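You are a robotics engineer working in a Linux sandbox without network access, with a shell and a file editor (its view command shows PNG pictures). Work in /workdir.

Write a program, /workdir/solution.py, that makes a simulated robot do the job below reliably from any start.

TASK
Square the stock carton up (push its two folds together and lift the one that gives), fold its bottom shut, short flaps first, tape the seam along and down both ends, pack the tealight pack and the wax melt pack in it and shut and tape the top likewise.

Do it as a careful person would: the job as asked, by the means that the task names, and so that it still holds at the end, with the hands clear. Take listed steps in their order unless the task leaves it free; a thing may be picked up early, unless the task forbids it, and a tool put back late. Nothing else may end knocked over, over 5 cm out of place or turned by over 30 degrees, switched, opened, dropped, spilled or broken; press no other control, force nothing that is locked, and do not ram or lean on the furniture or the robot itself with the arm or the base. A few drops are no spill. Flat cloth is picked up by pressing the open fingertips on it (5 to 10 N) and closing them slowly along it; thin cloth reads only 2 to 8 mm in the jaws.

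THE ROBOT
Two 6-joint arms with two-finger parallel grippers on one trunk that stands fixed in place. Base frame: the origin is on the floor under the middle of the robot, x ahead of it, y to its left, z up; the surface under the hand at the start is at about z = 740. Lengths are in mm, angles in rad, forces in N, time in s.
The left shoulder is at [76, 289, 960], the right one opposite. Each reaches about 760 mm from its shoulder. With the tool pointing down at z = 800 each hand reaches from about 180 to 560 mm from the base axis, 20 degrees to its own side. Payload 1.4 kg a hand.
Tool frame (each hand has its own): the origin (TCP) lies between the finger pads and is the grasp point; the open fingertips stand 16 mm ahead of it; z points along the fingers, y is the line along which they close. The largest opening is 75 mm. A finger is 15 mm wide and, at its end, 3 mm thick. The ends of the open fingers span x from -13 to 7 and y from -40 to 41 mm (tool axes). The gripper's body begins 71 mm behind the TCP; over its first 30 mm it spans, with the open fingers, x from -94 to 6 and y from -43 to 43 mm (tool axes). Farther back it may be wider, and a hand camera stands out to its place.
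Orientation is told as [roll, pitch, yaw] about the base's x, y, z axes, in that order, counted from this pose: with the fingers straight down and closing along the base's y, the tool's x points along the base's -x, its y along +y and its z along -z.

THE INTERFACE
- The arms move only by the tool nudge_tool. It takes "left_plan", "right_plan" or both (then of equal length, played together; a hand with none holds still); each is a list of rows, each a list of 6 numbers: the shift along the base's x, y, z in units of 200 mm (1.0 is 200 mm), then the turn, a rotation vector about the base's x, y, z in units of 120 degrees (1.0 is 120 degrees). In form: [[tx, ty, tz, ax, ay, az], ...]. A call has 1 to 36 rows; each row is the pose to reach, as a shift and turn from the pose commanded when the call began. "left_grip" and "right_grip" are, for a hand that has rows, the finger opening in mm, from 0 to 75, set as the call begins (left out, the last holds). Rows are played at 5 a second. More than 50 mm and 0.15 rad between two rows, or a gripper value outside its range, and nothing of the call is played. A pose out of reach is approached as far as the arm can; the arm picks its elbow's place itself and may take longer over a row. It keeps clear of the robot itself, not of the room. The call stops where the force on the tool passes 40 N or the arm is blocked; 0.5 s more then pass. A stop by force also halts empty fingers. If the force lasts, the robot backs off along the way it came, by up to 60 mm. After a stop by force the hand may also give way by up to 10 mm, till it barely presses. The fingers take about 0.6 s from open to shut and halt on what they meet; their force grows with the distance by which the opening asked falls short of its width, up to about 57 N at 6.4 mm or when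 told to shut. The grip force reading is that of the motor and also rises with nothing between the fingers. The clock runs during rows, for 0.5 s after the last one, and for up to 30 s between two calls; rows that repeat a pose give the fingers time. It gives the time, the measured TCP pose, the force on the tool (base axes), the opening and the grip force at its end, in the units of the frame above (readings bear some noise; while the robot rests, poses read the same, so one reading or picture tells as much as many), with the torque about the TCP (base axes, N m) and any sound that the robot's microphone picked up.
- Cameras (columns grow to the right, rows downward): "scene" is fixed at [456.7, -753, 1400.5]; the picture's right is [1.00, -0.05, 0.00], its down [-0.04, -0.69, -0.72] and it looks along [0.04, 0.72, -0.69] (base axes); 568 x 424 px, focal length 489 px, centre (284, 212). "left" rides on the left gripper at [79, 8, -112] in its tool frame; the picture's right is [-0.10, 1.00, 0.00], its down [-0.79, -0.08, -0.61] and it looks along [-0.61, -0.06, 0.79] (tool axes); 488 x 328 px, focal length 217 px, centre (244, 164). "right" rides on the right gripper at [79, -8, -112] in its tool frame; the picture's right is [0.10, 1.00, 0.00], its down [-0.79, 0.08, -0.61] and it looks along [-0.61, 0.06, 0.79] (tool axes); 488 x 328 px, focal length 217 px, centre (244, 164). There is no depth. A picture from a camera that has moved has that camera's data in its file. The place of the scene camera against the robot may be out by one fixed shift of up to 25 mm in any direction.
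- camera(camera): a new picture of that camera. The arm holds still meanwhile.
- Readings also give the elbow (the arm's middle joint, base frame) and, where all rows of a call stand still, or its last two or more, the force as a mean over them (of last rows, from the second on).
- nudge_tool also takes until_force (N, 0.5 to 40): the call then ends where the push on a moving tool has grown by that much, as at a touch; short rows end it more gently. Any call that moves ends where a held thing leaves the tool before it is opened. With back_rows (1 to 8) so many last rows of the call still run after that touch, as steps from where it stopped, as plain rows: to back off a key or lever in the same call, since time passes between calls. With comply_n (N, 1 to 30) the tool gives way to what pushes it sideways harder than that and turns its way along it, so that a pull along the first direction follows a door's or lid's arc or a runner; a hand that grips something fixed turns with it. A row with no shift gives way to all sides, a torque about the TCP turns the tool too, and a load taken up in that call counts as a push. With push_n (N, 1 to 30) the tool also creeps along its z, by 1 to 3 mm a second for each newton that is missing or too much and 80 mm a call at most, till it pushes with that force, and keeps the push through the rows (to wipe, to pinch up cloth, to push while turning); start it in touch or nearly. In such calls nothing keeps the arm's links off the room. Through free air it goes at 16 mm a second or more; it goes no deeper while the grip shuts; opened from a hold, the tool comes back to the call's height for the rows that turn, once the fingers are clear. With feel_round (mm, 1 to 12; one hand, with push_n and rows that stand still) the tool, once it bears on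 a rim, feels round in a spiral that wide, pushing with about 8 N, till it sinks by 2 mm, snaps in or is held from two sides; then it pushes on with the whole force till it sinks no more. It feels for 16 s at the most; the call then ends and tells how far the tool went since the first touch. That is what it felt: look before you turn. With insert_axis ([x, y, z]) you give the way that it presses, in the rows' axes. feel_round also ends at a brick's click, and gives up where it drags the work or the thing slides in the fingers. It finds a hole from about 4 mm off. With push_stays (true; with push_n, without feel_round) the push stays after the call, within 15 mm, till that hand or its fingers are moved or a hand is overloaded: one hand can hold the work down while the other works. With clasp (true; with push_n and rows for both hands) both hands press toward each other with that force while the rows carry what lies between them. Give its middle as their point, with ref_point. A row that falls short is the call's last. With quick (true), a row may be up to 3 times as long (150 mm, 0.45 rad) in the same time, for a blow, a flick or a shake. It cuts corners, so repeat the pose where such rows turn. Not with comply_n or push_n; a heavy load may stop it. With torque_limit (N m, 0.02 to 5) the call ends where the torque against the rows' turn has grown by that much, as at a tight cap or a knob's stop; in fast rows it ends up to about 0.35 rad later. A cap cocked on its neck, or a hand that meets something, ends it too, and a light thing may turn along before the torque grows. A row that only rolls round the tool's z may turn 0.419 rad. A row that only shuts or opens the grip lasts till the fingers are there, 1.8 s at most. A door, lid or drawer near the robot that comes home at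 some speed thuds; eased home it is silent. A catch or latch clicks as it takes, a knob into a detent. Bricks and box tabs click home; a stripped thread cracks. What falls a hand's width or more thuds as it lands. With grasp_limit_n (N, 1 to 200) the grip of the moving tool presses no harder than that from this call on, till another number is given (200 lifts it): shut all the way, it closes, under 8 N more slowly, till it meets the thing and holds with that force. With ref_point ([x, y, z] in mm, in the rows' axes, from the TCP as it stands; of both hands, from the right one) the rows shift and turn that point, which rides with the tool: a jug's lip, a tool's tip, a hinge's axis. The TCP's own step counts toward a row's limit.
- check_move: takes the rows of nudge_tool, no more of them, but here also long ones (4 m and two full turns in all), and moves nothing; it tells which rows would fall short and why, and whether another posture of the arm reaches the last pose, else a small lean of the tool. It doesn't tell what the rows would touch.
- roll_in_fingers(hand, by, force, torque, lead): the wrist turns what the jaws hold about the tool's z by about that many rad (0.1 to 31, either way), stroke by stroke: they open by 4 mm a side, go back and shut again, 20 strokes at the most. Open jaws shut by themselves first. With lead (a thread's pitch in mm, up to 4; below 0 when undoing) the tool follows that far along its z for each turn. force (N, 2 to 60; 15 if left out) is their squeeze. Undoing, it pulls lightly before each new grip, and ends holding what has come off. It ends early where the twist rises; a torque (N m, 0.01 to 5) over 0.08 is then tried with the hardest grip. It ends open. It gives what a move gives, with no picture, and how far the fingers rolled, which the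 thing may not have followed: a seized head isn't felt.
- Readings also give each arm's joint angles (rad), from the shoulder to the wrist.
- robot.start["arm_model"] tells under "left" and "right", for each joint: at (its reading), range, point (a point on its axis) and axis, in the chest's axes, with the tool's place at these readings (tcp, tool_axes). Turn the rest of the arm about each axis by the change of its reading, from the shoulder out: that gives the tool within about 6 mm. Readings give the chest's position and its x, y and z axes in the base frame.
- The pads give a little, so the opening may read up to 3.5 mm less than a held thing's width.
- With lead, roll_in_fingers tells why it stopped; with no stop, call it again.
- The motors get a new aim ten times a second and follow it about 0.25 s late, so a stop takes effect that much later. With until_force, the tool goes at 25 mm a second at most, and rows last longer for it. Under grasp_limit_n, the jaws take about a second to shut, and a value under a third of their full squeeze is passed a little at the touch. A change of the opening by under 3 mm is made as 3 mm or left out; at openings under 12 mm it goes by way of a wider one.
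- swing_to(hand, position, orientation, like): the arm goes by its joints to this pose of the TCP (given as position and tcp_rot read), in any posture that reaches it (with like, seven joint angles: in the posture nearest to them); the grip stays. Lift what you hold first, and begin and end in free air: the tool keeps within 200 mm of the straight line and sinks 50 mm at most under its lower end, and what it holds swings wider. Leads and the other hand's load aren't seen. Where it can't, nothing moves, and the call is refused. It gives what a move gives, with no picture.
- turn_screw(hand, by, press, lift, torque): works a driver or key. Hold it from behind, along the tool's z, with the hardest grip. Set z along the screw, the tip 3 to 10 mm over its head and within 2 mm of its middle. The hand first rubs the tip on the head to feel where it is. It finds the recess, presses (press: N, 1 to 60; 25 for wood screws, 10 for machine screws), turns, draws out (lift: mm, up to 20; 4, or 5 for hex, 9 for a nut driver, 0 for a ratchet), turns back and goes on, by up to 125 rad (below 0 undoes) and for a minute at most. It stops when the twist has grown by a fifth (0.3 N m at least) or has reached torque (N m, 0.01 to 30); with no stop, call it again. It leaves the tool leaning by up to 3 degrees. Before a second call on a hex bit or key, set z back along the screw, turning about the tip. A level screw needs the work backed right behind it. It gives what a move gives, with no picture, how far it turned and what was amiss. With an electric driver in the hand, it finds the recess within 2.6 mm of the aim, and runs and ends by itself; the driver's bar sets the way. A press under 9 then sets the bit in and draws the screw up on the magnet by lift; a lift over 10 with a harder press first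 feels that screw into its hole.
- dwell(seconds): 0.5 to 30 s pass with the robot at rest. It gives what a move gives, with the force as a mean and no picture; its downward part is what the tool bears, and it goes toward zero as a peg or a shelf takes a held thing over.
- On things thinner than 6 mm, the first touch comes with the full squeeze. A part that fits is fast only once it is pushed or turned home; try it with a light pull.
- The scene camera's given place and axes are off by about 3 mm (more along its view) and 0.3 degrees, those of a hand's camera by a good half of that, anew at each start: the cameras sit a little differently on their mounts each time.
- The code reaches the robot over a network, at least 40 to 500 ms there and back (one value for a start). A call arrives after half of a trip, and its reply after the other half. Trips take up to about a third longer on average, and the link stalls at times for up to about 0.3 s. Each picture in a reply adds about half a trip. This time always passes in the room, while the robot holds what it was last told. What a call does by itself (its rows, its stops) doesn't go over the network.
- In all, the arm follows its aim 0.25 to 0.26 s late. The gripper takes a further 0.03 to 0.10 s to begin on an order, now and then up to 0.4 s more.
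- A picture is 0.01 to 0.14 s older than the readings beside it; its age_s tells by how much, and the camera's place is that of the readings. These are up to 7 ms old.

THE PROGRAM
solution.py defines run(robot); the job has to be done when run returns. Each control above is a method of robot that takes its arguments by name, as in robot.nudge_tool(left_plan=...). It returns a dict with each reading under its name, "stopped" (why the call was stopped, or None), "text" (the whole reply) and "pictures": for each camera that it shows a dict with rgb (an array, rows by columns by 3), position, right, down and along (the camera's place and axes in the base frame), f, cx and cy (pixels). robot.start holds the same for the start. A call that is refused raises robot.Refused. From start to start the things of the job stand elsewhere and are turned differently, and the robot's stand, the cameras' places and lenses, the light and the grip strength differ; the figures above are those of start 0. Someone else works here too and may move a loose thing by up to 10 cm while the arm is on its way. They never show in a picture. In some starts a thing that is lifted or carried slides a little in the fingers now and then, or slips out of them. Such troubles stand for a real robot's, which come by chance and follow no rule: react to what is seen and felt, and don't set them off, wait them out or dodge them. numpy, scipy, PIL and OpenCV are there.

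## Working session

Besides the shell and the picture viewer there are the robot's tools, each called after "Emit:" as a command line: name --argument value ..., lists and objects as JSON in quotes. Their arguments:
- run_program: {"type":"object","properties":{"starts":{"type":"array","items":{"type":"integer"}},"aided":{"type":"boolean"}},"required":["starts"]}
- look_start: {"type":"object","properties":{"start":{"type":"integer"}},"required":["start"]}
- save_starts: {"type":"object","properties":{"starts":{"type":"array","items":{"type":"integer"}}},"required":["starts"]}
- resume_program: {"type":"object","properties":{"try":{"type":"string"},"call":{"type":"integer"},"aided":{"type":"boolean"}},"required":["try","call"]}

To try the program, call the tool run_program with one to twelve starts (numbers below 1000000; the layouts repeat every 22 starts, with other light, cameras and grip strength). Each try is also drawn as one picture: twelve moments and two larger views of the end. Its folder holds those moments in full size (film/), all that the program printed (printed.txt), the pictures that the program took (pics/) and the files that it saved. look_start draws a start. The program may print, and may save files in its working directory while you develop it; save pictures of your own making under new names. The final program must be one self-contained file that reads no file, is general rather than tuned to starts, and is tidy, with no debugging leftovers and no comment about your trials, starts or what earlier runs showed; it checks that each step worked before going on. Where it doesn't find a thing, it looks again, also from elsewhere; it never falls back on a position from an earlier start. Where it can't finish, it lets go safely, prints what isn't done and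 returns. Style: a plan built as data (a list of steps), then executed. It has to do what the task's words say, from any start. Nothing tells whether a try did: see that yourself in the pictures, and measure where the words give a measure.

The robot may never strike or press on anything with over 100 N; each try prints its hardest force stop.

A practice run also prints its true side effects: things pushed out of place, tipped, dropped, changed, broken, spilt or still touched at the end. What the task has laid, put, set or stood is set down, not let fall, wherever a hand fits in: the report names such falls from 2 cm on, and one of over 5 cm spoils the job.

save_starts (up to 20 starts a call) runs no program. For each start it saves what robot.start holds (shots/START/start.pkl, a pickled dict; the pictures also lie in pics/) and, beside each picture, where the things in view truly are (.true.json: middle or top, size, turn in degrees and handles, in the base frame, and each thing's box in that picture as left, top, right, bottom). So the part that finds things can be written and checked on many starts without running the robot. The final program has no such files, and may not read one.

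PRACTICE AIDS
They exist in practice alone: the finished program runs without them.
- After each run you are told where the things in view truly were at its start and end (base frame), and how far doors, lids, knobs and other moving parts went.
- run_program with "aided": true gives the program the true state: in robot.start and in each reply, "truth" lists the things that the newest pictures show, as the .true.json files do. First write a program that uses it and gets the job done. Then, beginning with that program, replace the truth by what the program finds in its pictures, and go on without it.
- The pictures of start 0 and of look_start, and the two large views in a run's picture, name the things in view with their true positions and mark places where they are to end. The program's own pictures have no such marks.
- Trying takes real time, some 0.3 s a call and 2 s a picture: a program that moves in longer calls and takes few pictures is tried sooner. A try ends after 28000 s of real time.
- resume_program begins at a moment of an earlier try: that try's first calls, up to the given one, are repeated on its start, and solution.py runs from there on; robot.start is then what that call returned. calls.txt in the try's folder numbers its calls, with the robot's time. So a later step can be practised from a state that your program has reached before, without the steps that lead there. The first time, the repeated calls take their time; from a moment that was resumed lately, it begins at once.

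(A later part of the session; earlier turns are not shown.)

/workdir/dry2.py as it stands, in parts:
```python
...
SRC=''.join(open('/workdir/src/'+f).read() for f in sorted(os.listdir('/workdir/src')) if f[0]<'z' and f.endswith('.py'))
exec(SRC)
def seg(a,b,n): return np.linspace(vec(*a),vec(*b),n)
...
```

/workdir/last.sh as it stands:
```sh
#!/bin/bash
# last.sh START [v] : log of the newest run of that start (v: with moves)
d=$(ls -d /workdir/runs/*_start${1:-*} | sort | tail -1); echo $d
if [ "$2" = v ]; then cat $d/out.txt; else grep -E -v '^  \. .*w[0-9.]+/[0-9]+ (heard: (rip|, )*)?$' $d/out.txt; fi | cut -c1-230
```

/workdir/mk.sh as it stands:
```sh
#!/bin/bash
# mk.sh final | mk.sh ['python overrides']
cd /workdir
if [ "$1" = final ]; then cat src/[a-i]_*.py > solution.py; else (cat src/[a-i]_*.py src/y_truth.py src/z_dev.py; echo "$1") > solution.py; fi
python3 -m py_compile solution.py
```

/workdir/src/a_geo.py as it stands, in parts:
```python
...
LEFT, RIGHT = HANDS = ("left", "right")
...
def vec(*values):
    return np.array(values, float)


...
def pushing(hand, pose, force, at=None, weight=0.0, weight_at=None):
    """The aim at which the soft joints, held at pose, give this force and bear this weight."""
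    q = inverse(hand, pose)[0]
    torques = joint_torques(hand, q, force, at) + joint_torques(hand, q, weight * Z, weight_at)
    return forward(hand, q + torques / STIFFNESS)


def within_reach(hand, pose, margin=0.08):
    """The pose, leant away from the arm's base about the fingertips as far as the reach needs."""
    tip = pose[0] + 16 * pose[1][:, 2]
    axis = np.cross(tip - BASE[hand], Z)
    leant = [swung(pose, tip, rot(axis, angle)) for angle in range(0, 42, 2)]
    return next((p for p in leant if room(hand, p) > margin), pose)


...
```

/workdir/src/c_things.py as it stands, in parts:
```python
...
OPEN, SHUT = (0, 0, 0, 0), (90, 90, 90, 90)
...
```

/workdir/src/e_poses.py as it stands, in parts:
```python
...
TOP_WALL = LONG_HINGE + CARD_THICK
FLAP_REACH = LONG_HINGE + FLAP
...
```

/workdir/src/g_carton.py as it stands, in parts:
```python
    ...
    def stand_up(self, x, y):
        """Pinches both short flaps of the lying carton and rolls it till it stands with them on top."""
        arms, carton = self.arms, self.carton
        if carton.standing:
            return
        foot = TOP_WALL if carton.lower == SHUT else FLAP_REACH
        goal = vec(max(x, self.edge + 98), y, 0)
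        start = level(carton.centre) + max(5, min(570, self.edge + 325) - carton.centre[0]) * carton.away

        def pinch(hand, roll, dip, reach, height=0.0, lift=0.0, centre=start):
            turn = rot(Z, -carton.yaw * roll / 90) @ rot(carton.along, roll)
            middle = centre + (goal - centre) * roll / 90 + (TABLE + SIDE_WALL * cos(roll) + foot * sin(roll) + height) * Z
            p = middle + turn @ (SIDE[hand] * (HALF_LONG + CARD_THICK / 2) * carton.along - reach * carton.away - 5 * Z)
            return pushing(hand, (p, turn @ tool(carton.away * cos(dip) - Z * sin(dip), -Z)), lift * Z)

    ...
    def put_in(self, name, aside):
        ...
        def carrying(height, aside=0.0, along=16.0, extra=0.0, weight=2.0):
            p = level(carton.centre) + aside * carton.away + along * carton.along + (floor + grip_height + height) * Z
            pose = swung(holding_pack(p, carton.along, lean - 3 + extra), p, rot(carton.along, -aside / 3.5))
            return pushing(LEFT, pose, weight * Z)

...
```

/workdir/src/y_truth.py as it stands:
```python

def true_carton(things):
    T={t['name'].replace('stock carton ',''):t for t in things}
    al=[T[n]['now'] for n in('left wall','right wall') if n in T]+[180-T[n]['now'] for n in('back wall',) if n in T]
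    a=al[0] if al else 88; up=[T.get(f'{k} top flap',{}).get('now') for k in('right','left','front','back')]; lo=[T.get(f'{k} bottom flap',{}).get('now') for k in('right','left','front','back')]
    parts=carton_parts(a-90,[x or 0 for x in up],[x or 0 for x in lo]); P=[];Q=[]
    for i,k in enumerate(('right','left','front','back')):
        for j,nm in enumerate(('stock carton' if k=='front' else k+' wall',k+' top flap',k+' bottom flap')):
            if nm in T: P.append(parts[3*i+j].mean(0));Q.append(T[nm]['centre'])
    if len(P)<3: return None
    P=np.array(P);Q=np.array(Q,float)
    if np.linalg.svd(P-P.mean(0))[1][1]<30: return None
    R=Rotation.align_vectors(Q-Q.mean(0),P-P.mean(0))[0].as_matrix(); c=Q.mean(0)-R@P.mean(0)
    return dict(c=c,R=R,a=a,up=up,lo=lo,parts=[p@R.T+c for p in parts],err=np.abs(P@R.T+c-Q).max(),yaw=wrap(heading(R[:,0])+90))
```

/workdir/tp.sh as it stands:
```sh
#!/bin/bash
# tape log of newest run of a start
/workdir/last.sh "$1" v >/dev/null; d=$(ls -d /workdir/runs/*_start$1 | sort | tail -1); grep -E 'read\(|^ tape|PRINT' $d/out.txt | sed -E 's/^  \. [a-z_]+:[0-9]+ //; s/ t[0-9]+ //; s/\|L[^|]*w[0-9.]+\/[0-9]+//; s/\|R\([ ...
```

```bash
cd /workdir && python3 - <<'E'
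p='src/g_carton.py'; s=open(p).read()
s=s.replace("""        foot = TOP_WALL if carton.lower == SHUT else FLAP_REACH
        goal = vec(max(x, self.edge + 98), y, 0)""","""        foot, margin = (TOP_WALL, 70) if carton.lower == SHUT else (FLAP_REACH, 98)
        goal = vec(max(x, self.edge + margin), y, 0)""")
s=s.replace("return pushing(LEFT, pose, weight * Z)","return pushing(LEFT, within_reach(LEFT, pose), weight * Z)")
open(p,'w').write(s)
p='dry2.py'; s=open(p).read()
s=s.replace("exec(SRC)","exec(SRC.replace('origin += (at','_ = (at').replace('origin[2] +=','_ =').replace('trim[:] +=','_ =').replace('if at[2] < -4','if 1'))")
open(p,'w').write(s)
E
GAP=45 python3 dry2.py 9 4 | grep -E '^[0-9]+ +(8|1[0-9]) |calls' | cut -c1-220;  ./mk.sh "ATTEMPTS=1;LAST=17;RESUME=('051_start9',8);TRUST_TAPE=False"
```

```text
9 10 stand_up:arms.travel(each(pinch, 0, 30, 156, 15, centre=here)) {'l tip-carton': 8, 'r tip-carton': 5, 'l fing-carton': 8, 'r fing-carton': 1}
9 14 sc:def moved(pose, shift): {'r tip-carton': 10}
9 15 fold_long_flaps:arms.travel(each(tip, 0, gap=22, radius=110, outward=28), gr {'arms': 44}
9 15 fold_long_flaps:arms.go(each(lambda hand: [tip(hand, k / 6, force) for k, fo {'arms': 35}
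9 calls 287 rows 2558
4 calls 296 rows 2706
```

Emit:
resume_program --try "051_start9" --call 129 --aided true

```text
start 9: the program ran to its end; ended at 640 s after 211 calls; force stops 1, the hardest at 90 N; side effects: none; picture: runs/058_start9/film.png
truly, at the start (base frame, mm): stock carton middle [473.0, -70.0, 742.0], turned -90.0 degrees; tealight pack middle [422.0, 255.0, 760.0], turned 95.0 degrees; stock carton inside top [428.0, -70.0, 823.0], turned -90.0 degrees; wax melt pack middle [617.0, 223.0, 758.0], turned -167.0 degrees; blue tape gun middle [502.0, -491.0, 769.0], turned 10.0 degrees; stock carton back bottom flap middle [382.0, -230.0, 751.0], turned to 0.0 degrees (shut 90.0, open 0.0); stock carton back wall middle [473.0, -230.0, 751.0], turned to 178.0 degrees (shut 90.0, open 0.0); stock carton back top flap middle [564.0, -230.0, 751.0], turned to 0.0 degrees (shut 90.0, open 0.0)
truly, at the end (base frame, mm): stock carton middle [441.0, 138.0, 792.0], turned -38.0 degrees; tealight pack middle [413.0, 101.0, 767.0], turned 146.0 degrees; wax melt pack middle [385.0, 35.0, 764.0], turned 144.0 degrees; stock carton front top flap middle [431.0, 125.0, 880.0], turned to 24.0 degrees (shut 90.0, open 0.0); stock carton left top flap middle [337.0, 116.0, 842.0], turned to 86.2 degrees (shut 90.0, open 0.0); stock carton back top flap middle [345.0, 8.0, 884.0], turned to 2.7 degrees (shut 90.0, open 0.0); stock carton right top flap middle [449.0, 28.0, 844.0], turned to 83.5 degrees (shut 90.0, open 0.0); blue tape gun middle [505.0, -495.0, 769.0], turned 9.0 degrees; stock carton back wall middle [344.0, 6.0, 792.0], turned to 91.3 degrees (shut 90.0, open 0.0); stock carton back bottom flap middle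 [369.0, 38.0, 742.0], turned to 90.1 degrees (shut 90.0, open 0.0); stock carton right wall middle [481.0, 4.0, 792.0], turned to 88.7 degrees (shut 90.0, open 0.0); stock carton right bottom flap middle [448.0, 28.0, 746.0], turned to 89.8 degrees (shut 90.0, open 0.0)
truly, parts that move: stock carton back bottom flap turns from 90 (shut) to 0 (open) degrees: 0 at the start, 0 to 90.5 on the way, 90.1 at the end; stock carton back wall turns from 90 (shut) to 0 (open) degrees: 178 at the start, 91.3 to 178 on the way, 91.3 at the end; stock carton back top flap turns from 90 (shut) to 0 (open) degrees: 0 at the start, -0.7 to 15.7 on the way, 2.7 at the end; stock carton right wall turns from 90 (shut) to 0 (open) degrees: 88.4 at the start, 87.6 to 88.7 on the way, 88.7 at the end; stock carton right bottom flap turns from 90 (shut) to 0 (open) degrees: 96.4 at the start, 89.8 to 96.4 on the way, 89.8 at the end; stock carton front bottom flap turns from 90 (shut) to 0 (open) degrees: 47.1 at the start, 47.1 to 90.4 on the way, 90.1 at the end; stock carton right top flap turns from 90 (shut) to 0 (open) degrees: -0 at the start, -17.3 to 160.3 on the way, 83.5 at the end; stock carton left wall turns from 90 (shut) to 0 (open) degrees: 88.4 at the start, 87.6 to 88.7 on the way, 88.7 at the end
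Could not tape the top: stopped in row 14 (left hand): the force on the tool passed its limit at 90 N (the readings are from after the stop); the commanded pose is now the measured one
Not done: tape the top; put the tape gun back
```

```bash
cd /workdir && ./last.sh 9 v | awk '/^== 12/{f=1} f' | grep -v -E 'see_carton:|take_pack:|read\(' | sed -E 's/ t[0-9]+ / /; s/^  \. //; s/up \([^)]*\) //' | cut -c1-190 | head -70; ./tp.sh 9 | grep tape
```

```text
== 12 pack the tealight pack call 242 real 225 cpu 4
put_in:1297 c243 |R(328,-300,1009) e(-2,-0,-1) F(4,1,2) w39.6/0 box(453,80)-3 a88 -12/-12/0/1 
 tealight pack #27 q1.00 (399,417,1) TRUE (391,412,760) -180.0 tilt 0
put_in:1307 c249 |L(453,96,970) e(1,-0,-4) F(1,1,-0) w45.4/11 box(453,80)-3 a88 -12/-12/0/1 
 carton #28 conf q0.65 (455,86,794) yaw -4 skew -2 (-11,-15,3,-0) TRUE (453,80,793) yaw -3 a 88 top -12/-12/0/1 bot 93/90/90/90
put_in:1309 c251 |L(485,101,831) e(-2,1,-7) F(4,-4,-3) w45.4/12 box(453,80)-3 a88 -12/-12/0/1 
put_in:1311 c252 |L(481,102,785) e(-1,2,0) F(-1,0,3) w45.4/11 box(453,80)-3 a88 -12/-12/0/1 
put_in:1312 c253 |L(482,102,785) e(-0,2,-0) F(-0,1,1) w56.3/0 box(453,80)-3 a88 -12/-12/0/1 
put_in:1316 c254 |L(450,104,957) e(-2,-2,-1) F(-3,-0,-2) w56.3/0 box(453,80)-3 a88 -12/-12/0/1 
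 tealight pack #29 q1.00 (480,113,87) TRUE (479,106,767) 87.0 tilt 0
 carton #31 see_ q0.92 (452,85,794) yaw -4 skew -2 (-11,-10,4,3) TRUE (453,80,793) yaw -3 a 88 top -12/-12/0/1 bot 90/90/90/90
== 13 pack the wax melt pack call 258 real 250 cpu 5
put_in:1297 c259 |R(329,-301,1008) e(-1,-1,-2) F(4,-0,3) w39.6/0 box(453,80)-3 a88 -12/-12/0/1 
 wax melt pack #32 q1.00 (394,326,-0) TRUE (387,321,758) 179.0 tilt 0
put_in:1307 c266 |L(452,98,968) e(-1,3,-2) F(-1,2,-1) w53.3/12 box(453,80)-3 a88 -12/-12/0/1 
 carton #33 conf q0.64 (456,85,794) yaw -4 skew -2 (-11,30,1,1) TRUE (453,80,793) yaw -3 a 88 top -12/-12/0/1 bot 90/90/90/90
put_in:1309 c268 |L(425,103,828) e(0,-1,-5) F(0,-1,-0) w53.3/12 box(453,80)-4 a88 -12/-12/0/1 
put_in:1311 c269 |L(424,103,782) e(0,-1,1) F(1,-2,4) w53.3/12 box(453,79)-4 a88 -12/-12/0/0 
put_in:1312 c270 |L(425,102,781) e(1,-1,-0) F(0,-1,3) w64.3/0 box(449,79)-4 a88 -12/-12/-2/0 
put_in:1316 c271 |L(451,107,949) e(-2,2,-5) F(-2,1,-2) w64.3/0 box(448,79)-4 a88 -12/-12/-2/0 
 wax melt pack #34 q0.98 (415,99,86) TRUE (414,93,765) 86.0 tilt 0
 carton #36 see_ q0.93 (446,85,794) yaw -4 skew -3 (-12,-11,3,1) TRUE (448,79,793) yaw -4 a 88 top -12/-12/-2/0 bot 90/90/90/90
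== 14 fold the top's short flaps call 275 real 282 cpu 5
fold_top_short_flaps:1248 c276 |L(450,292,938) e(3,0,2) F(-2,-2,1) w75.1/0 |R(415,-121,935) e(1,-1,-1) F(5,2,2) w74.5/0 box(448,79)-4 a88 -12/-12/-2/0 
 carton #38 conf q0.83 (448,85,794) yaw -4 skew -3 (-12,-12,3,-5) TRUE (448,79,793) yaw -4 a 88 top -12/-12/-2/0 bot 90/90/90/90
fold_top_short_flaps:1250 c279 |L(445,274,890) e(1,-1,1) F(1,1,2) w75.1/0 |R(418,-106,889) e(2,-3,-0) F(2,-1,3) w74.5/0 box(448,79)-4 a88 -12/-12/-2/0 
push_short_flaps:1205 c280 |L(434,187,816) e(10,-15,10) F(-1,-2,5) w75.1/0 |R(418,-16,816) e(15,24,19) F(2,2,4) w74.9/2 box(446,79)-4 a88 121/117/-2/0 
fold_top_short_flaps:1253 c281 |L(423,184,831) e(14,-8,9) F(7,-1,1) w75.1/0 box(446,79)-4 a88 121/103/-2/0 
crease:1210 c282 |R(420,-13,814) e(7,16,12) F(-1,0,3) w55.6/1 box(446,79)-4 a88 130/102/-2/0 
crease:1210 c283 |R(421,-15,814) e(4,14,11) F(-0,1,3) w33.7/2 box(446,79)-4 a88 144/102/-2/0 
crease:1210 c284 |R(420,-20,812) e(1,7,6) F(-2,-2,1) w19.3/3 box(446,79)-4 a88 160/102/-1/0 
leave_short_flap:1215 c285 |R(423,-10,822) e(1,5,4) F(4,4,-1) w75.1/0 box(446,80)-4 a88 115/102/-1/0 
leave_short_flap:1216 c286 |R(418,-86,931) e(2,0,-1) F(5,2,1) w75.1/0 box(446,80)-4 a88 84/102/-1/0 
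fold_top_short_flaps:1256 c287 |R(503,-74,954) e(2,-1,0) F(-8,1,-2) w55.1/0 box(446,80)-4 a88 84/102/-1/0 
fold_top_short_flaps:1257 c288 |R(521,-10,904) e(0,-1,0) F(-6,-2,1) w55.1/0 box(446,80)-4 a88 84/102/-1/0 
fold_top_short_flaps:1258 c289 |R(520,-9,905) e(-1,1,1) F(-5,-2,0) w2.7/56 box(447,80)-4 a88 84/103/-0/0 
fold_top_short_flaps:1260 c290 |R(484,-6,893) e(-1,0,1) F(2,-0,0) w2.5/56 box(447,81)-4 a88 84/103/38/0 
fold_top_short_flaps:1261 c291 |R(484,-7,894) e(-1,-1,1) F(-0,-0,-3) w29.5/0 box(447,81)-4 a88 84/103/29/0 
fold_top_short_flaps:1262 c292 |R(469,-71,918) e(-1,-1,-0) F(-1,2,-1) w29.5/0 |L(410,188,928) e(1,-4,1) F(-1,0,-3) w75.1/0 box(447,81)-4 a88 84/88/29/0 
 carton #40 see_ q0.97 (446,86,794) yaw -4 skew -3 (89,92,1,30) TRUE (447,81,793) yaw -4 a 88 top 84/88/29/0 bot 90/90/90/90
== 15 fold the top's long flaps call 295 real 327 cpu 6
fold_long_flaps:1274 c296 |L(498,107,969) e(2,-0,2) F(-4,-0,-0) w0.0/41 |R(333,100,967) e(-1,-1,1) F(6,6,1) w0.0/43 box(447,81)-4 a88 84/88/29/0 
 carton #42 conf q0.93 (449,85,794) yaw -4 skew -2 (89,93,1,29) TRUE (447,81,793) yaw -4 a 88 top 84/88/29/0 bot 90/90/90/90
fold_long_flaps:1276 c299 |L(517,106,928) e(-0,-0,1) F(-8,-0,-2) w0.0/41 |R(333,101,923) e(-1,-0,0) F(0,0,3) w0.0/43 box(447,81)-4 a88 84/88/29/0 
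fold_long_flaps:1278 c300 |L(482,121,861) e(30,-6,42) F(-6,1,14) w0.0/42 |R(412,81,855) e(39,30,66) F(-5,-3,13) w0.0/43 box(514,82)6 a89 84/87/28/16 
fold_long_flaps:1279 c301 |L(514,107,969) e(2,1,2) F(4,1,1) w0.0/41 |R(367,99,968) e(0,1,1) F(0,-0,-2) w0.0/44 box(526,85)6 a89 84/87/29/3 
 carton #44 see_ q0.95 (525,89,794) yaw 6 skew -2 (90,91,46,31) TRUE (526,85,793) yaw 6 a 89 top 84/87/29/3 bot 90/90/90/90
== 16 tape the top call 304 real 343 cpu 6
clasp:1132 c305 |L(502,261,928) e(2,-0,2) F(-4,-1,-2) w0.0/41 |R(533,-85,925) e(-1,-1,-1) F(3,2,2) w0.0/44 
 carton #46 conf q0.87 (525,93,794) yaw 5 skew -1 (30,93,76,28) TRUE (526,85,793) yaw 6 a 89 top 84/87/29/3 bot 90/90/90/90
clasp:1134 c308 |L(506,216,819) e(-0,-0,2) F(-1,1,2) w0.0/41 |R(530,-40,819) e(-1,-1,2) F(-8,-4,2) w0.0/43 
clasp:1135 c309 |L(504,207,821) e(2,35,-11) F(-4,9,2) w0.0/41 |R(530,-28,823) e(16,-39,-13) F(-8,-12,2) w0.0/43 
turn_to:1150 c310 |L(396,64,822) e(-38,26,-39) F(-1,4,0) w0.0/41 |R(580,-83,818) e(49,-30,12) F(8,-4,2) w0.0/43 
turn_to:1152 c311 |L(367,78,817) e(-1,0,-1) F(3,-3,-2) w0.0/42 |R(600,-96,812) e(2,-1,0) F(-3,1,1) w0.0/43 
turn_to:1153 c312 |L(323,59,918) e(2,1,0) F(-1,3,-5) w0.0/42 |R(597,-146,909) e(-0,-1,-1) F(9,0,-1) w0.0/43 
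 carton #48 see_ q0.96 (497,0,794) yaw 53 skew -2 (89,90,4,29) TRUE (495,-7,793) yaw 54 a 89 top 84/87/28/3 bot 90/90/90/90
hold_down:1325 c316 |L(432,49,961) e(-0,0,1) F(6,-3,2) w75.1/0 box(495,-7)54 a89 84/87/28/3 
 carton #49 conf q0.87 (498,-6,794) yaw 53 skew -4 (89,94,3,28) TRUE (495,-7,793) yaw 53 a 89 top 84/87/28/3 bot 90/90/90/90
hold_down:1327 c318 |L(409,60,856) e(10,-11,18) F(-1,-2,10) w74.9/0 box(496,-6)53 a89 84/86/25/3 
hold_down:1328 c319 |L(388,77,807) e(0,0,0) F(-1,-1,0) w44.8/0 box(414,50)52 a89 84/120/25/3 stopped in row 14 (left hand): the force on the tool passed its limit at 90 N (the readings are f
PRINT Could not tape the top: stopped in row 14 (left hand): the force on the tool passed its limit at 90 N (the readings are from after the stop); the commanded pose is now the measured one
back_off:1439 c320 |R(386,-147,1007) e(1,-1,0) F(1,1,2) w14.9/0 
back_off:1440 c321 |R(378,-163,1123) e(4,-2,0) F(3,2,2) w14.9/0 
back_off:1439 c322 |L(387,77,806) e(-1,-0,-0) F(0,0,2) w59.8/0 
back_off:1440 c323 |L(361,96,916) e(-6,4,-3) F(-3,2,-4) w59.9/0 
 carton #51 see_ q0.96 (397,78,794) yaw 52 skew -2 (90,93,2,24) TRUE (393,72,793) yaw 52 a 89 top 84/86/24/3 bot 90/90/90/90
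take_gun:980 c328 |R(410,-565,861) e(4,-4,-1) F(-5,5,0) w59.2/0 
 gun #52 q0.76 (424,-504,50) TRUE (426,-505,769) 50.0 tilt 0
take_gun:990 c330 |R(404,-559,761) e(3,-2,-1) F(0,0,1) w59.2/0 
take_gun:991 c331 |R(401,-557,758) e(2,-2,-5) F(4,-4,-1) w59.4/0 
 tape [1.0, 1.0, 1.0] []
PRINT Could not tape the top: stopped in row 14 (left hand): the force on the tool passed its limit at 90 N (the readings are from after the stop); the commanded pose is 
PRINT Not done: tape the top; put the tape gun back
```

```bash
cd /workdir && ls && wc -l src/*.py && cat mk.sh
```

```text
__pycache__
an.py
an2.py
bot.py
cal.py
cal2.py
clasp.py
coll.py
crop.py
dm.py
dry.py
dry2.py
e1.py
e2.py
e3.py
e4.py
e5.py
fold.py
fr.py
gun.py
kin.py
last.sh
lib0.py
mk.sh
mont.py
pack.py
pics
rect.py
runs
sh.py
shots
solution.py
sq.py
src
srch.py
srch2.py
srch3.py
srch4.py
start0
t1.py
tab.py
tab2.py
tape.py
tp.sh
v
  178 src/a_geo.py
  181 src/b_see.py
  176 src/c_things.py
  139 src/d_arms.py
  130 src/e_poses.py
  222 src/f_job.py
  293 src/g_carton.py
  124 src/h_tape.py
   57 src/i_plan.py
   14 src/y_truth.py
  112 src/z_dev.py
 1626 total
#!/bin/bash
# mk.sh final | mk.sh ['python overrides']
cd /workdir
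if [ "$1" = final ]; then cat src/[a-i]_*.py > solution.py; else (cat src/[a-i]_*.py src/y_truth.py src/z_dev.py; echo "$1") > solution.py; fi
python3 -m py_compile solution.py
```

```bash
cd /workdir && cat src/a_geo.py src/b_see.py
```

```text
"""Squares up a flat carton, shuts and tapes its bottom, packs it, and shuts and tapes its top.

Lengths are in mm, forces in N and angles in degrees, joint angles apart. A pose is (position, axes).
"""
import itertools

import cv2
import numpy as np
from scipy.spatial.transform import Rotation

X, Y, Z = np.eye(3)
LEFT, RIGHT = HANDS = ("left", "right")
SIDE = {LEFT: 1, RIGHT: -1}
TABLE = 740.0


# ---------------------------------------------------------------- geometry

def vec(*values):
    return np.array(values, float)


def norm(v):
    return float(np.linalg.norm(v))


def unit(v):
    return v / norm(v)


def level(v):
    return v * vec(1, 1, 0)


def sin(a):
    return np.sin(np.radians(a))


def cos(a):
    return np.cos(np.radians(a))


def wrap(a, period=360):
    return (a + period / 2) % period - period / 2


def heading(v):
    return np.degrees(np.arctan2(v[1], v[0]))


def spin(w):
    """Rotation matrix of a rotation vector in rad."""
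    return cv2.Rodrigues(np.asarray(w, float))[0]


def rotvec(R):
    return Rotation.from_matrix(R).as_rotvec()


def rot(axis, angle):
    return spin(unit(axis) * np.radians(angle))


def tool(z, x):
    """Tool axes with the fingers along z and the camera's side toward x."""
    z = unit(z)
    x = unit(x - z * (z @ x))
    return np.column_stack([x, np.cross(z, x), z])


def tip_at(point, R, across=0.0):
    """Pose that puts a fingertip, so far off the tool's axis, at a point."""
    return point - R @ vec(0, across, 16), R


def moved(pose, shift):
    return pose[0] + shift, pose[1]


def swung(pose, pivot, R):
    return pivot + R @ (pose[0] - pivot), R @ pose[1]


def between(a, b, t):
    return a[0] + (b[0] - a[0]) * t, spin(rotvec(b[1] @ a[1].T) * t) @ a[1]


# ---------------------------------------------------------------- the arms

DOWN = np.diag([-1.0, 1.0, -1.0])
BASE = {LEFT: vec(60, 300, 960), RIGHT: vec(60, -300, 960)}
LIMITS = np.array([[-2.583, 3.019], [-1.536, 2.059], [0.035, 3.054],
                   [-1.536, 1.536], [0.035, 3.107], [-2.059, 2.059]])
SHOULDER, UPPER_ARM, FOREARM, ELBOW_BEND, WRIST = 20.0, 264.0, 252.2, 0.2403, 73.9
WRIST_TO_TCP = vec(44.2, 0, 166.4)
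STIFFNESS = vec(80, 80, 80, 10, 10, 10)  # N m per rad


def chain(hand, q):
    """Tool pose at these joint angles, and a point and the axis of each joint."""
    g = -SIDE[hand]
    A = spin(Z * g * q[0])
    shoulder = BASE[hand] + A @ X * SHOULDER
    elbow = shoulder + A @ spin(Y * q[1]) @ Z * UPPER_ARM
    pitch = elbow + A @ spin(Y * (q[1] + q[2] - ELBOW_BEND)) @ Z * FOREARM
    B = A @ spin(Y * (q[1] + q[2] + q[3]))
    wrist = pitch + B @ Z * WRIST
    R = B @ spin(X * g * (q[4] - np.pi / 2)) @ spin(Z * g * q[5])
    points = np.array([BASE[hand], shoulder, elbow, pitch, wrist, wrist])
    axes = np.array([g * Z, A[:, 1], A[:, 1], A[:, 1], g * B[:, 0], g * R[:, 2]])
    return (wrist + R @ WRIST_TO_TCP, R), points, axes


def forward(hand, q):
    return chain(hand, q)[0]


def inverse(hand, pose):
    """Joint angles for a pose, and the room left to the limits (below 0: out of reach)."""
    g = -SIDE[hand]
    wrist = pose[0] - pose[1] @ WRIST_TO_TCP - BASE[hand]
    azimuth = np.arctan2(wrist[1], wrist[0])
    R = spin(-Z * azimuth) @ pose[1]
    yaw = np.arcsin(np.clip(-R[1, 2], -1, 1))
    pitch = (np.arctan2(R[0, 2], R[2, 2]) + 1) % (2 * np.pi) - 1
    rest = (spin(Y * pitch) @ spin(X * yaw)).T @ R
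    r = np.hypot(wrist[0], wrist[1]) - SHOULDER - WRIST * np.sin(pitch)
    z = wrist[2] - WRIST * np.cos(pitch)
    span = np.hypot(r, z)
    bend = np.arccos(np.clip((span ** 2 - UPPER_ARM ** 2 - FOREARM ** 2) / (2 * UPPER_ARM * FOREARM), -1, 1))
    lift = np.arctan2(r, z) - np.arctan2(FOREARM * np.sin(bend), UPPER_ARM + FOREARM * np.cos(bend))
    q = vec(g * azimuth, lift, bend + ELBOW_BEND, pitch - lift - bend - ELBOW_BEND,
            np.pi / 2 + g * yaw, g * np.arctan2(rest[1, 0], rest[0, 0]))
    return q, min((q - LIMITS[:, 0]).min(), (LIMITS[:, 1] - q).min(), (UPPER_ARM + FOREARM - span) / 100)


def room(hand, *poses):
    return min(inverse(hand, pose)[1] for pose in poses)


def joint_torques(hand, q, force, at=None):
    """Torques in N m that a force at a point (the TCP if none is given) puts on the joints."""
    pose, points, axes = chain(hand, q)
    return np.cross(axes, (pose[0] if at is None else at) - points) @ force / 1000


def weight_levers(hand, q):
    """How far, in m, the hand's middle stands out from each joint's axis."""
    p, R = forward(hand, q)
    return joint_torques(hand, q, Z, p - 90 * R[:, 2])


def pushing(hand, pose, force, at=None, weight=0.0, weight_at=None):
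    """The aim at which the soft joints, held at pose, give this force and bear this weight."""
    q = inverse(hand, pose)[0]
    torques = joint_torques(hand, q, force, at) + joint_torques(hand, q, weight * Z, weight_at)
    return forward(hand, q + torques / STIFFNESS)


def within_reach(hand, pose, margin=0.08):
    """The pose, leant away from the arm's base about the fingertips as far as the reach needs."""
    tip = pose[0] + 16 * pose[1][:, 2]
    axis = np.cross(tip - BASE[hand], Z)
    leant = [swung(pose, tip, rot(axis, angle)) for angle in range(0, 42, 2)]
    return next((p for p in leant if room(hand, p) > margin), pose)


def leaning(hand, along, inward, outward):
    """Tool axes: fingers down and closing along a line, tipped toward the other hand and away from the robot."""
    away = np.cross(along, Z)
    return rot(away, -SIDE[hand] * inward) @ tool(away * sin(outward) - Z * cos(outward), -away)


def watching(hand, target, offset, roll=0.0):
    """Pose whose camera, at target + offset, has the target in the clear part of its picture."""
    R = rot(np.cross(offset, Z), 24) @ tool(-offset, level(offset))
    R = rot(offset, roll) @ R
    return within_reach(hand, (target + offset - R @ vec(79, 0, -112), R))


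# ---------------------------------------------------------------- seeing

HIDDEN, DARK, PALE, FLOOR, CARD, ORANGE, YELLOW, TEAL, BLUE = range(9)
CORNERS = np.array(list(itertools.product((-1, 1), repeat=3)), float)
FINGER = [(5, 16, 3), (-7, 16, 3), (-92, -65, 26), (-92, -78, 26), (7, -78, 26)]  # x, z, thickness
CALIBRATION_SPREAD = np.tile([0.7, 0.5, 0.6, 1.5, 2.0, 2.5, 2.0, 2.0, 2.0], 2)   # joints, then the camera's mount
GOOD_FIT = 0.7


def block(centre, a, b, c):
    """Corners of a block with these half edges."""
    return centre + CORNERS @ np.array([a, b, c])


def chroma(rgb):
    """Log ratios red to green and green to blue, and the brightness, all against the table's white."""
    image = cv2.GaussianBlur(rgb, (0, 0), 0.8) + 4
    red, green, blue = np.log(image).transpose(2, 0, 1)
    a, b, light = red - green, green - blue, image[..., 1]
    white = (abs(a - 0.04) < 0.07) & (abs(b - 0.06) < 0.08) & (light > 0.6 * np.percentile(light, 98))
    if white.sum() < 1000:
        return a - 0.04, b - 0.06, light / 200
    return a - np.median(a[white]), b - np.median(b[white]), light / np.percentile(light[white], 70)


def colour_classes(a, b, light):
    classes = np.full(a.shape, DARK, np.uint8)
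    classes[(abs(a) < 0.15) & (abs(b) < 0.17) & (light > 0.42)] = PALE
    classes[(a > 0.2) & (b < 0.8 * a)] = FLOOR
    classes[(a > 0.08) & (b > 0.15) & (b >= 0.8 * a)] = CARD
    classes[(a > 0.33) & (b > 0.55)] = ORANGE
    classes[(a > 0.05) & (b > 0.6) & (b > 2.7 * a)] = YELLOW
    classes[(a < -0.25) & (abs(b) < 0.17)] = TEAL
    classes[(a < -0.15) & (b < -0.17)] = BLUE
    return classes


class View:
    """A hand camera's picture, sorted into colour classes, and where it was taken from."""

    def __init__(self, hand, picture, read_pose, opening, calibration):
        self.hand, self.rgb = hand, np.asarray(picture["rgb"], np.float32)
        self.focal, self.middle = picture["f"], vec(picture["cx"], picture["cy"]) - 0.5
        self.joints = inverse(hand, read_pose)[0]
        self.mount = read_pose[1].T @ (vec(*picture["position"]) - read_pose[0])
        self.mount_axes = read_pose[1].T @ np.column_stack([picture["right"], picture["down"], picture["along"]])
        self.place(calibration)
        self.redness, yellowness, self.light = chroma(self.rgb)
        self.classes = colour_classes(self.redness, yellowness, self.light)
        own = [np.array([(x, s * (opening / 2 + k * t), z) for x, z, t in FINGER for k in (0, 1)]) for s in (-1, 1)]
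        own.append(block(vec(-44, 0, -86), 50 * X, 43 * Y, 15 * Z))
        fingers = cv2.dilate(self.outline([part @ self.pose[1].T + self.pose[0] for part in own]), np.ones((5, 5)))
        self.classes[(fingers > 0) & (self.classes <= PALE)] = HIDDEN

    def place(self, calibration):
        """Sets the camera's place from the arm's joint offsets (degrees) and the shift of its mount."""
        self.pose, points, axes = chain(self.hand, self.joints + np.radians(calibration[:6]))
        p, R = self.pose
        self.centre, self.axes, self.wrist = p + R @ (self.mount + calibration[6:]), R @ self.mount_axes, points[-1]
        levers = np.block([[axes.T, np.zeros((3, 3))], [np.radians(np.cross(axes, self.wrist - points)).T, R]])
        self.levers = np.hstack([levers * (self.hand == hand) for hand in HANDS])

    def project(self, points, error=None):
        """Pixels of points; error is the camera's turn about the wrist (degrees) and its shift."""
        if error is not None:
            points = (points - self.wrist - error[3:]) @ spin(np.radians(error[:3])) + self.wrist
        local = (points - self.centre) @ self.axes
        return self.middle + self.focal * local[..., :2] / np.maximum(local[..., 2:], 5)

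    def outline(self, parts, error=None):
        mask = np.zeros(self.rgb.shape[:2], np.uint8)
        for part in parts:
            hull = cv2.convexHull(np.round(self.project(part, error) * 8).astype(np.int32))
            cv2.fillConvexPoly(mask, hull, 1, shift=3)
        return mask

    @staticmethod
    def sample(image, pixels, how=cv2.INTER_NEAREST):
        return cv2.remap(image, pixels.astype(np.float32), None, how, borderValue=0)

    def evidence(self, own, ground):
        """1 where a pixel has a thing's colour, -1 where it has that of the ground, else 0."""
        return np.isin(self.classes, own).astype(np.float32) - np.isin(self.classes, ground)

    def match_edges(self, own, ground, parts, error, reach):
        """Pairs points on the outline of convex parts with the nearest edge between their colours and the ground.

        Gives the points (as two corners and a share), their normals, the edges' pixels and how many points show.
        """
        corners = self.project(np.vstack(parts), error)
        pairs, share, start = [], [], 0
        for part in parts:
            hull = start + cv2.convexHull(corners[start:start + len(part)].astype(np.float32), returnPoints=False)[:, 0]
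            for pair in zip(hull, np.roll(hull, -1)):
                n = min(round(norm(corners[pair[1]] - corners[pair[0]]) / 5), 80)
                pairs += [pair] * n
                share += [(k + 0.5) / n for k in range(n)]
            start += len(part)
        pairs, share = np.array(pairs or [(0, 1)]), np.array(share or [0.5])[:, None]
        sides = corners[pairs[:, 1]] - corners[pairs[:, 0]]
        points = corners[pairs[:, 0]] + share * sides
        normals = sides[:, ::-1] * vec(1, -1) / (np.linalg.norm(sides, axis=1, keepdims=True) + 1e-9)

        def across(image, middles, steps, how=cv2.INTER_NEAREST):
            return self.sample(image, middles[:, None] + normals[:, None] * steps[:, None], how)

        outer = ~across(self.outline(parts, error), points, vec(2, 4)).any(1)
        shows = outer & (across(self.classes, points, vec(-3, 3)) > DARK).all(1)
        classes = across(self.classes, points, np.arange(-reach - 4, reach + 5))
        inside, outside, n = np.isin(classes, own), np.isin(classes, ground), 2 * reach + 1
        score = sum(inside[:, k:k + n] * 1.0 + outside[:, 8 - k:8 - k + n] for k in range(4))
        best = np.argmax(score - 1.5 * abs(np.arange(n) - reach) / reach, 1)
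        found = outer & (score[np.arange(len(best)), best] >= 6)
        rough = points + normals * (best - reach)[:, None]
        profile = across(self.rgb, rough, np.arange(-3, 4), cv2.INTER_LINEAR)
        contrast = profile[:, :1] - profile[:, -1:]
        mix = ((profile - profile[:, -1:]) * contrast).sum(2) / ((contrast ** 2).sum(2) + 1)
        edges = rough + normals * (np.clip(mix, 0, 1).sum(1, keepdims=True) - 3.5)
        return pairs[found], share[found], normals[found], edges[found], (shows | found).sum()


def fit(views, model, guess, spread, calibrate=False, reaches=(24, 16, 10, 6, 4, 4)):
    """Fits model(values) -> [(own colours, ground colours, convex parts)] to the outlines in the views.

    Gives the values, followed by corrections to the arms' calibration if asked for,
    and the share of the outline that agrees with the pictures.
    """
    n = len(guess)
    spread = np.r_[spread, CALIBRATION_SPREAD if calibrate else []]
    m = len(spread)
    spread = np.r_[spread, np.tile(np.repeat([0.5, 1.5], 3), len(views))]
    prior = np.r_[guess, np.zeros(len(spread) - n)]

    def error(x, k):
        return x[m + 6 * k:m + 6 * k + 6] + (views[k].levers @ x[n:m] if calibrate else 0)

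    def misfit(x):
        corners = [np.vstack(group[2]) for group in model(x[:n])]
        out = []
        for k, index, (pairs, share, normals, edges, _) in matches:
            ends = views[k].project(corners[index], error(x, k))[pairs]
            out.append(((ends[:, 0] * (1 - share) + ends[:, 1] * share - edges) * normals).sum(1))
        return np.concatenate(out)

    x = prior
    for reach in reaches:
        matches = [(k, index, view.match_edges(*group, error(x, k), reach))
                   for k, view in enumerate(views) for index, group in enumerate(model(x[:n]))]
        r = misfit(x)
        slopes = np.column_stack([(misfit(x + 0.01 * change) - r) / 0.01 for change in np.diag(spread)])
        step, scale = np.zeros(len(x)), reach / 4
        for _ in range(6):
            weighted = slopes.T / (1 + ((r + slopes @ step) / scale) ** 2) / (2 * scale) ** 2
            step = -np.linalg.solve(weighted @ slopes + np.eye(len(x)), weighted @ r + (x - prior) / spread)
        x = x + step * spread
    return x[:m], (abs(misfit(x)) < 2).sum() / max(sum(match[2][-1] for match in matches), 15)


def search(views, model, rest, period, pitch):
    """The few likeliest values [x, y, yaw, *rest] of a model, anywhere on the table."""
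    places = np.array([(x, y, 0) for x in np.arange(220, 860, pitch) for y in np.arange(-780, 560, pitch)], float)
    images = [[view.evidence(*group[:2]) for view in views] for group in model(np.r_[0, 0, 0, rest])]
    best = []
    for yaw in np.arange(-period / 2, period / 2, 15):
        score = np.zeros(len(places))
        for (_, _, parts), evidence in zip(model(np.r_[0, 0, yaw, rest]), images):
            points = np.vstack([0.75 * part + 0.25 * part.mean(0) for part in parts])
            points = places[:, None] + points[::1 + 2 * (len(points) > 40)]
            score += sum(view.sample(image, view.project(points)).mean(1) for view, image in zip(views, evidence))
        best.append((score.max(), np.r_[places[score.argmax(), :2], yaw, rest]))
    return [values for _, values in sorted(best, key=lambda entry: -entry[0])[:4]]


def locate(views, model, guess, spread, period=180, pitch=20, calibrate=False):
    """Fits a model near the guess (x is None: no guess), or wherever it fits best; gives values and agreement."""
    fits = [] if guess[0] is None else [fit(views, model, guess, spread, calibrate)]
    if not fits or fits[0][1] < 0.8:
        fits += [fit(views, model, start, spread, calibrate) for start in search(views, model, guess[3:], period, pitch)]
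    return max(fits, key=lambda result: result[1])
```

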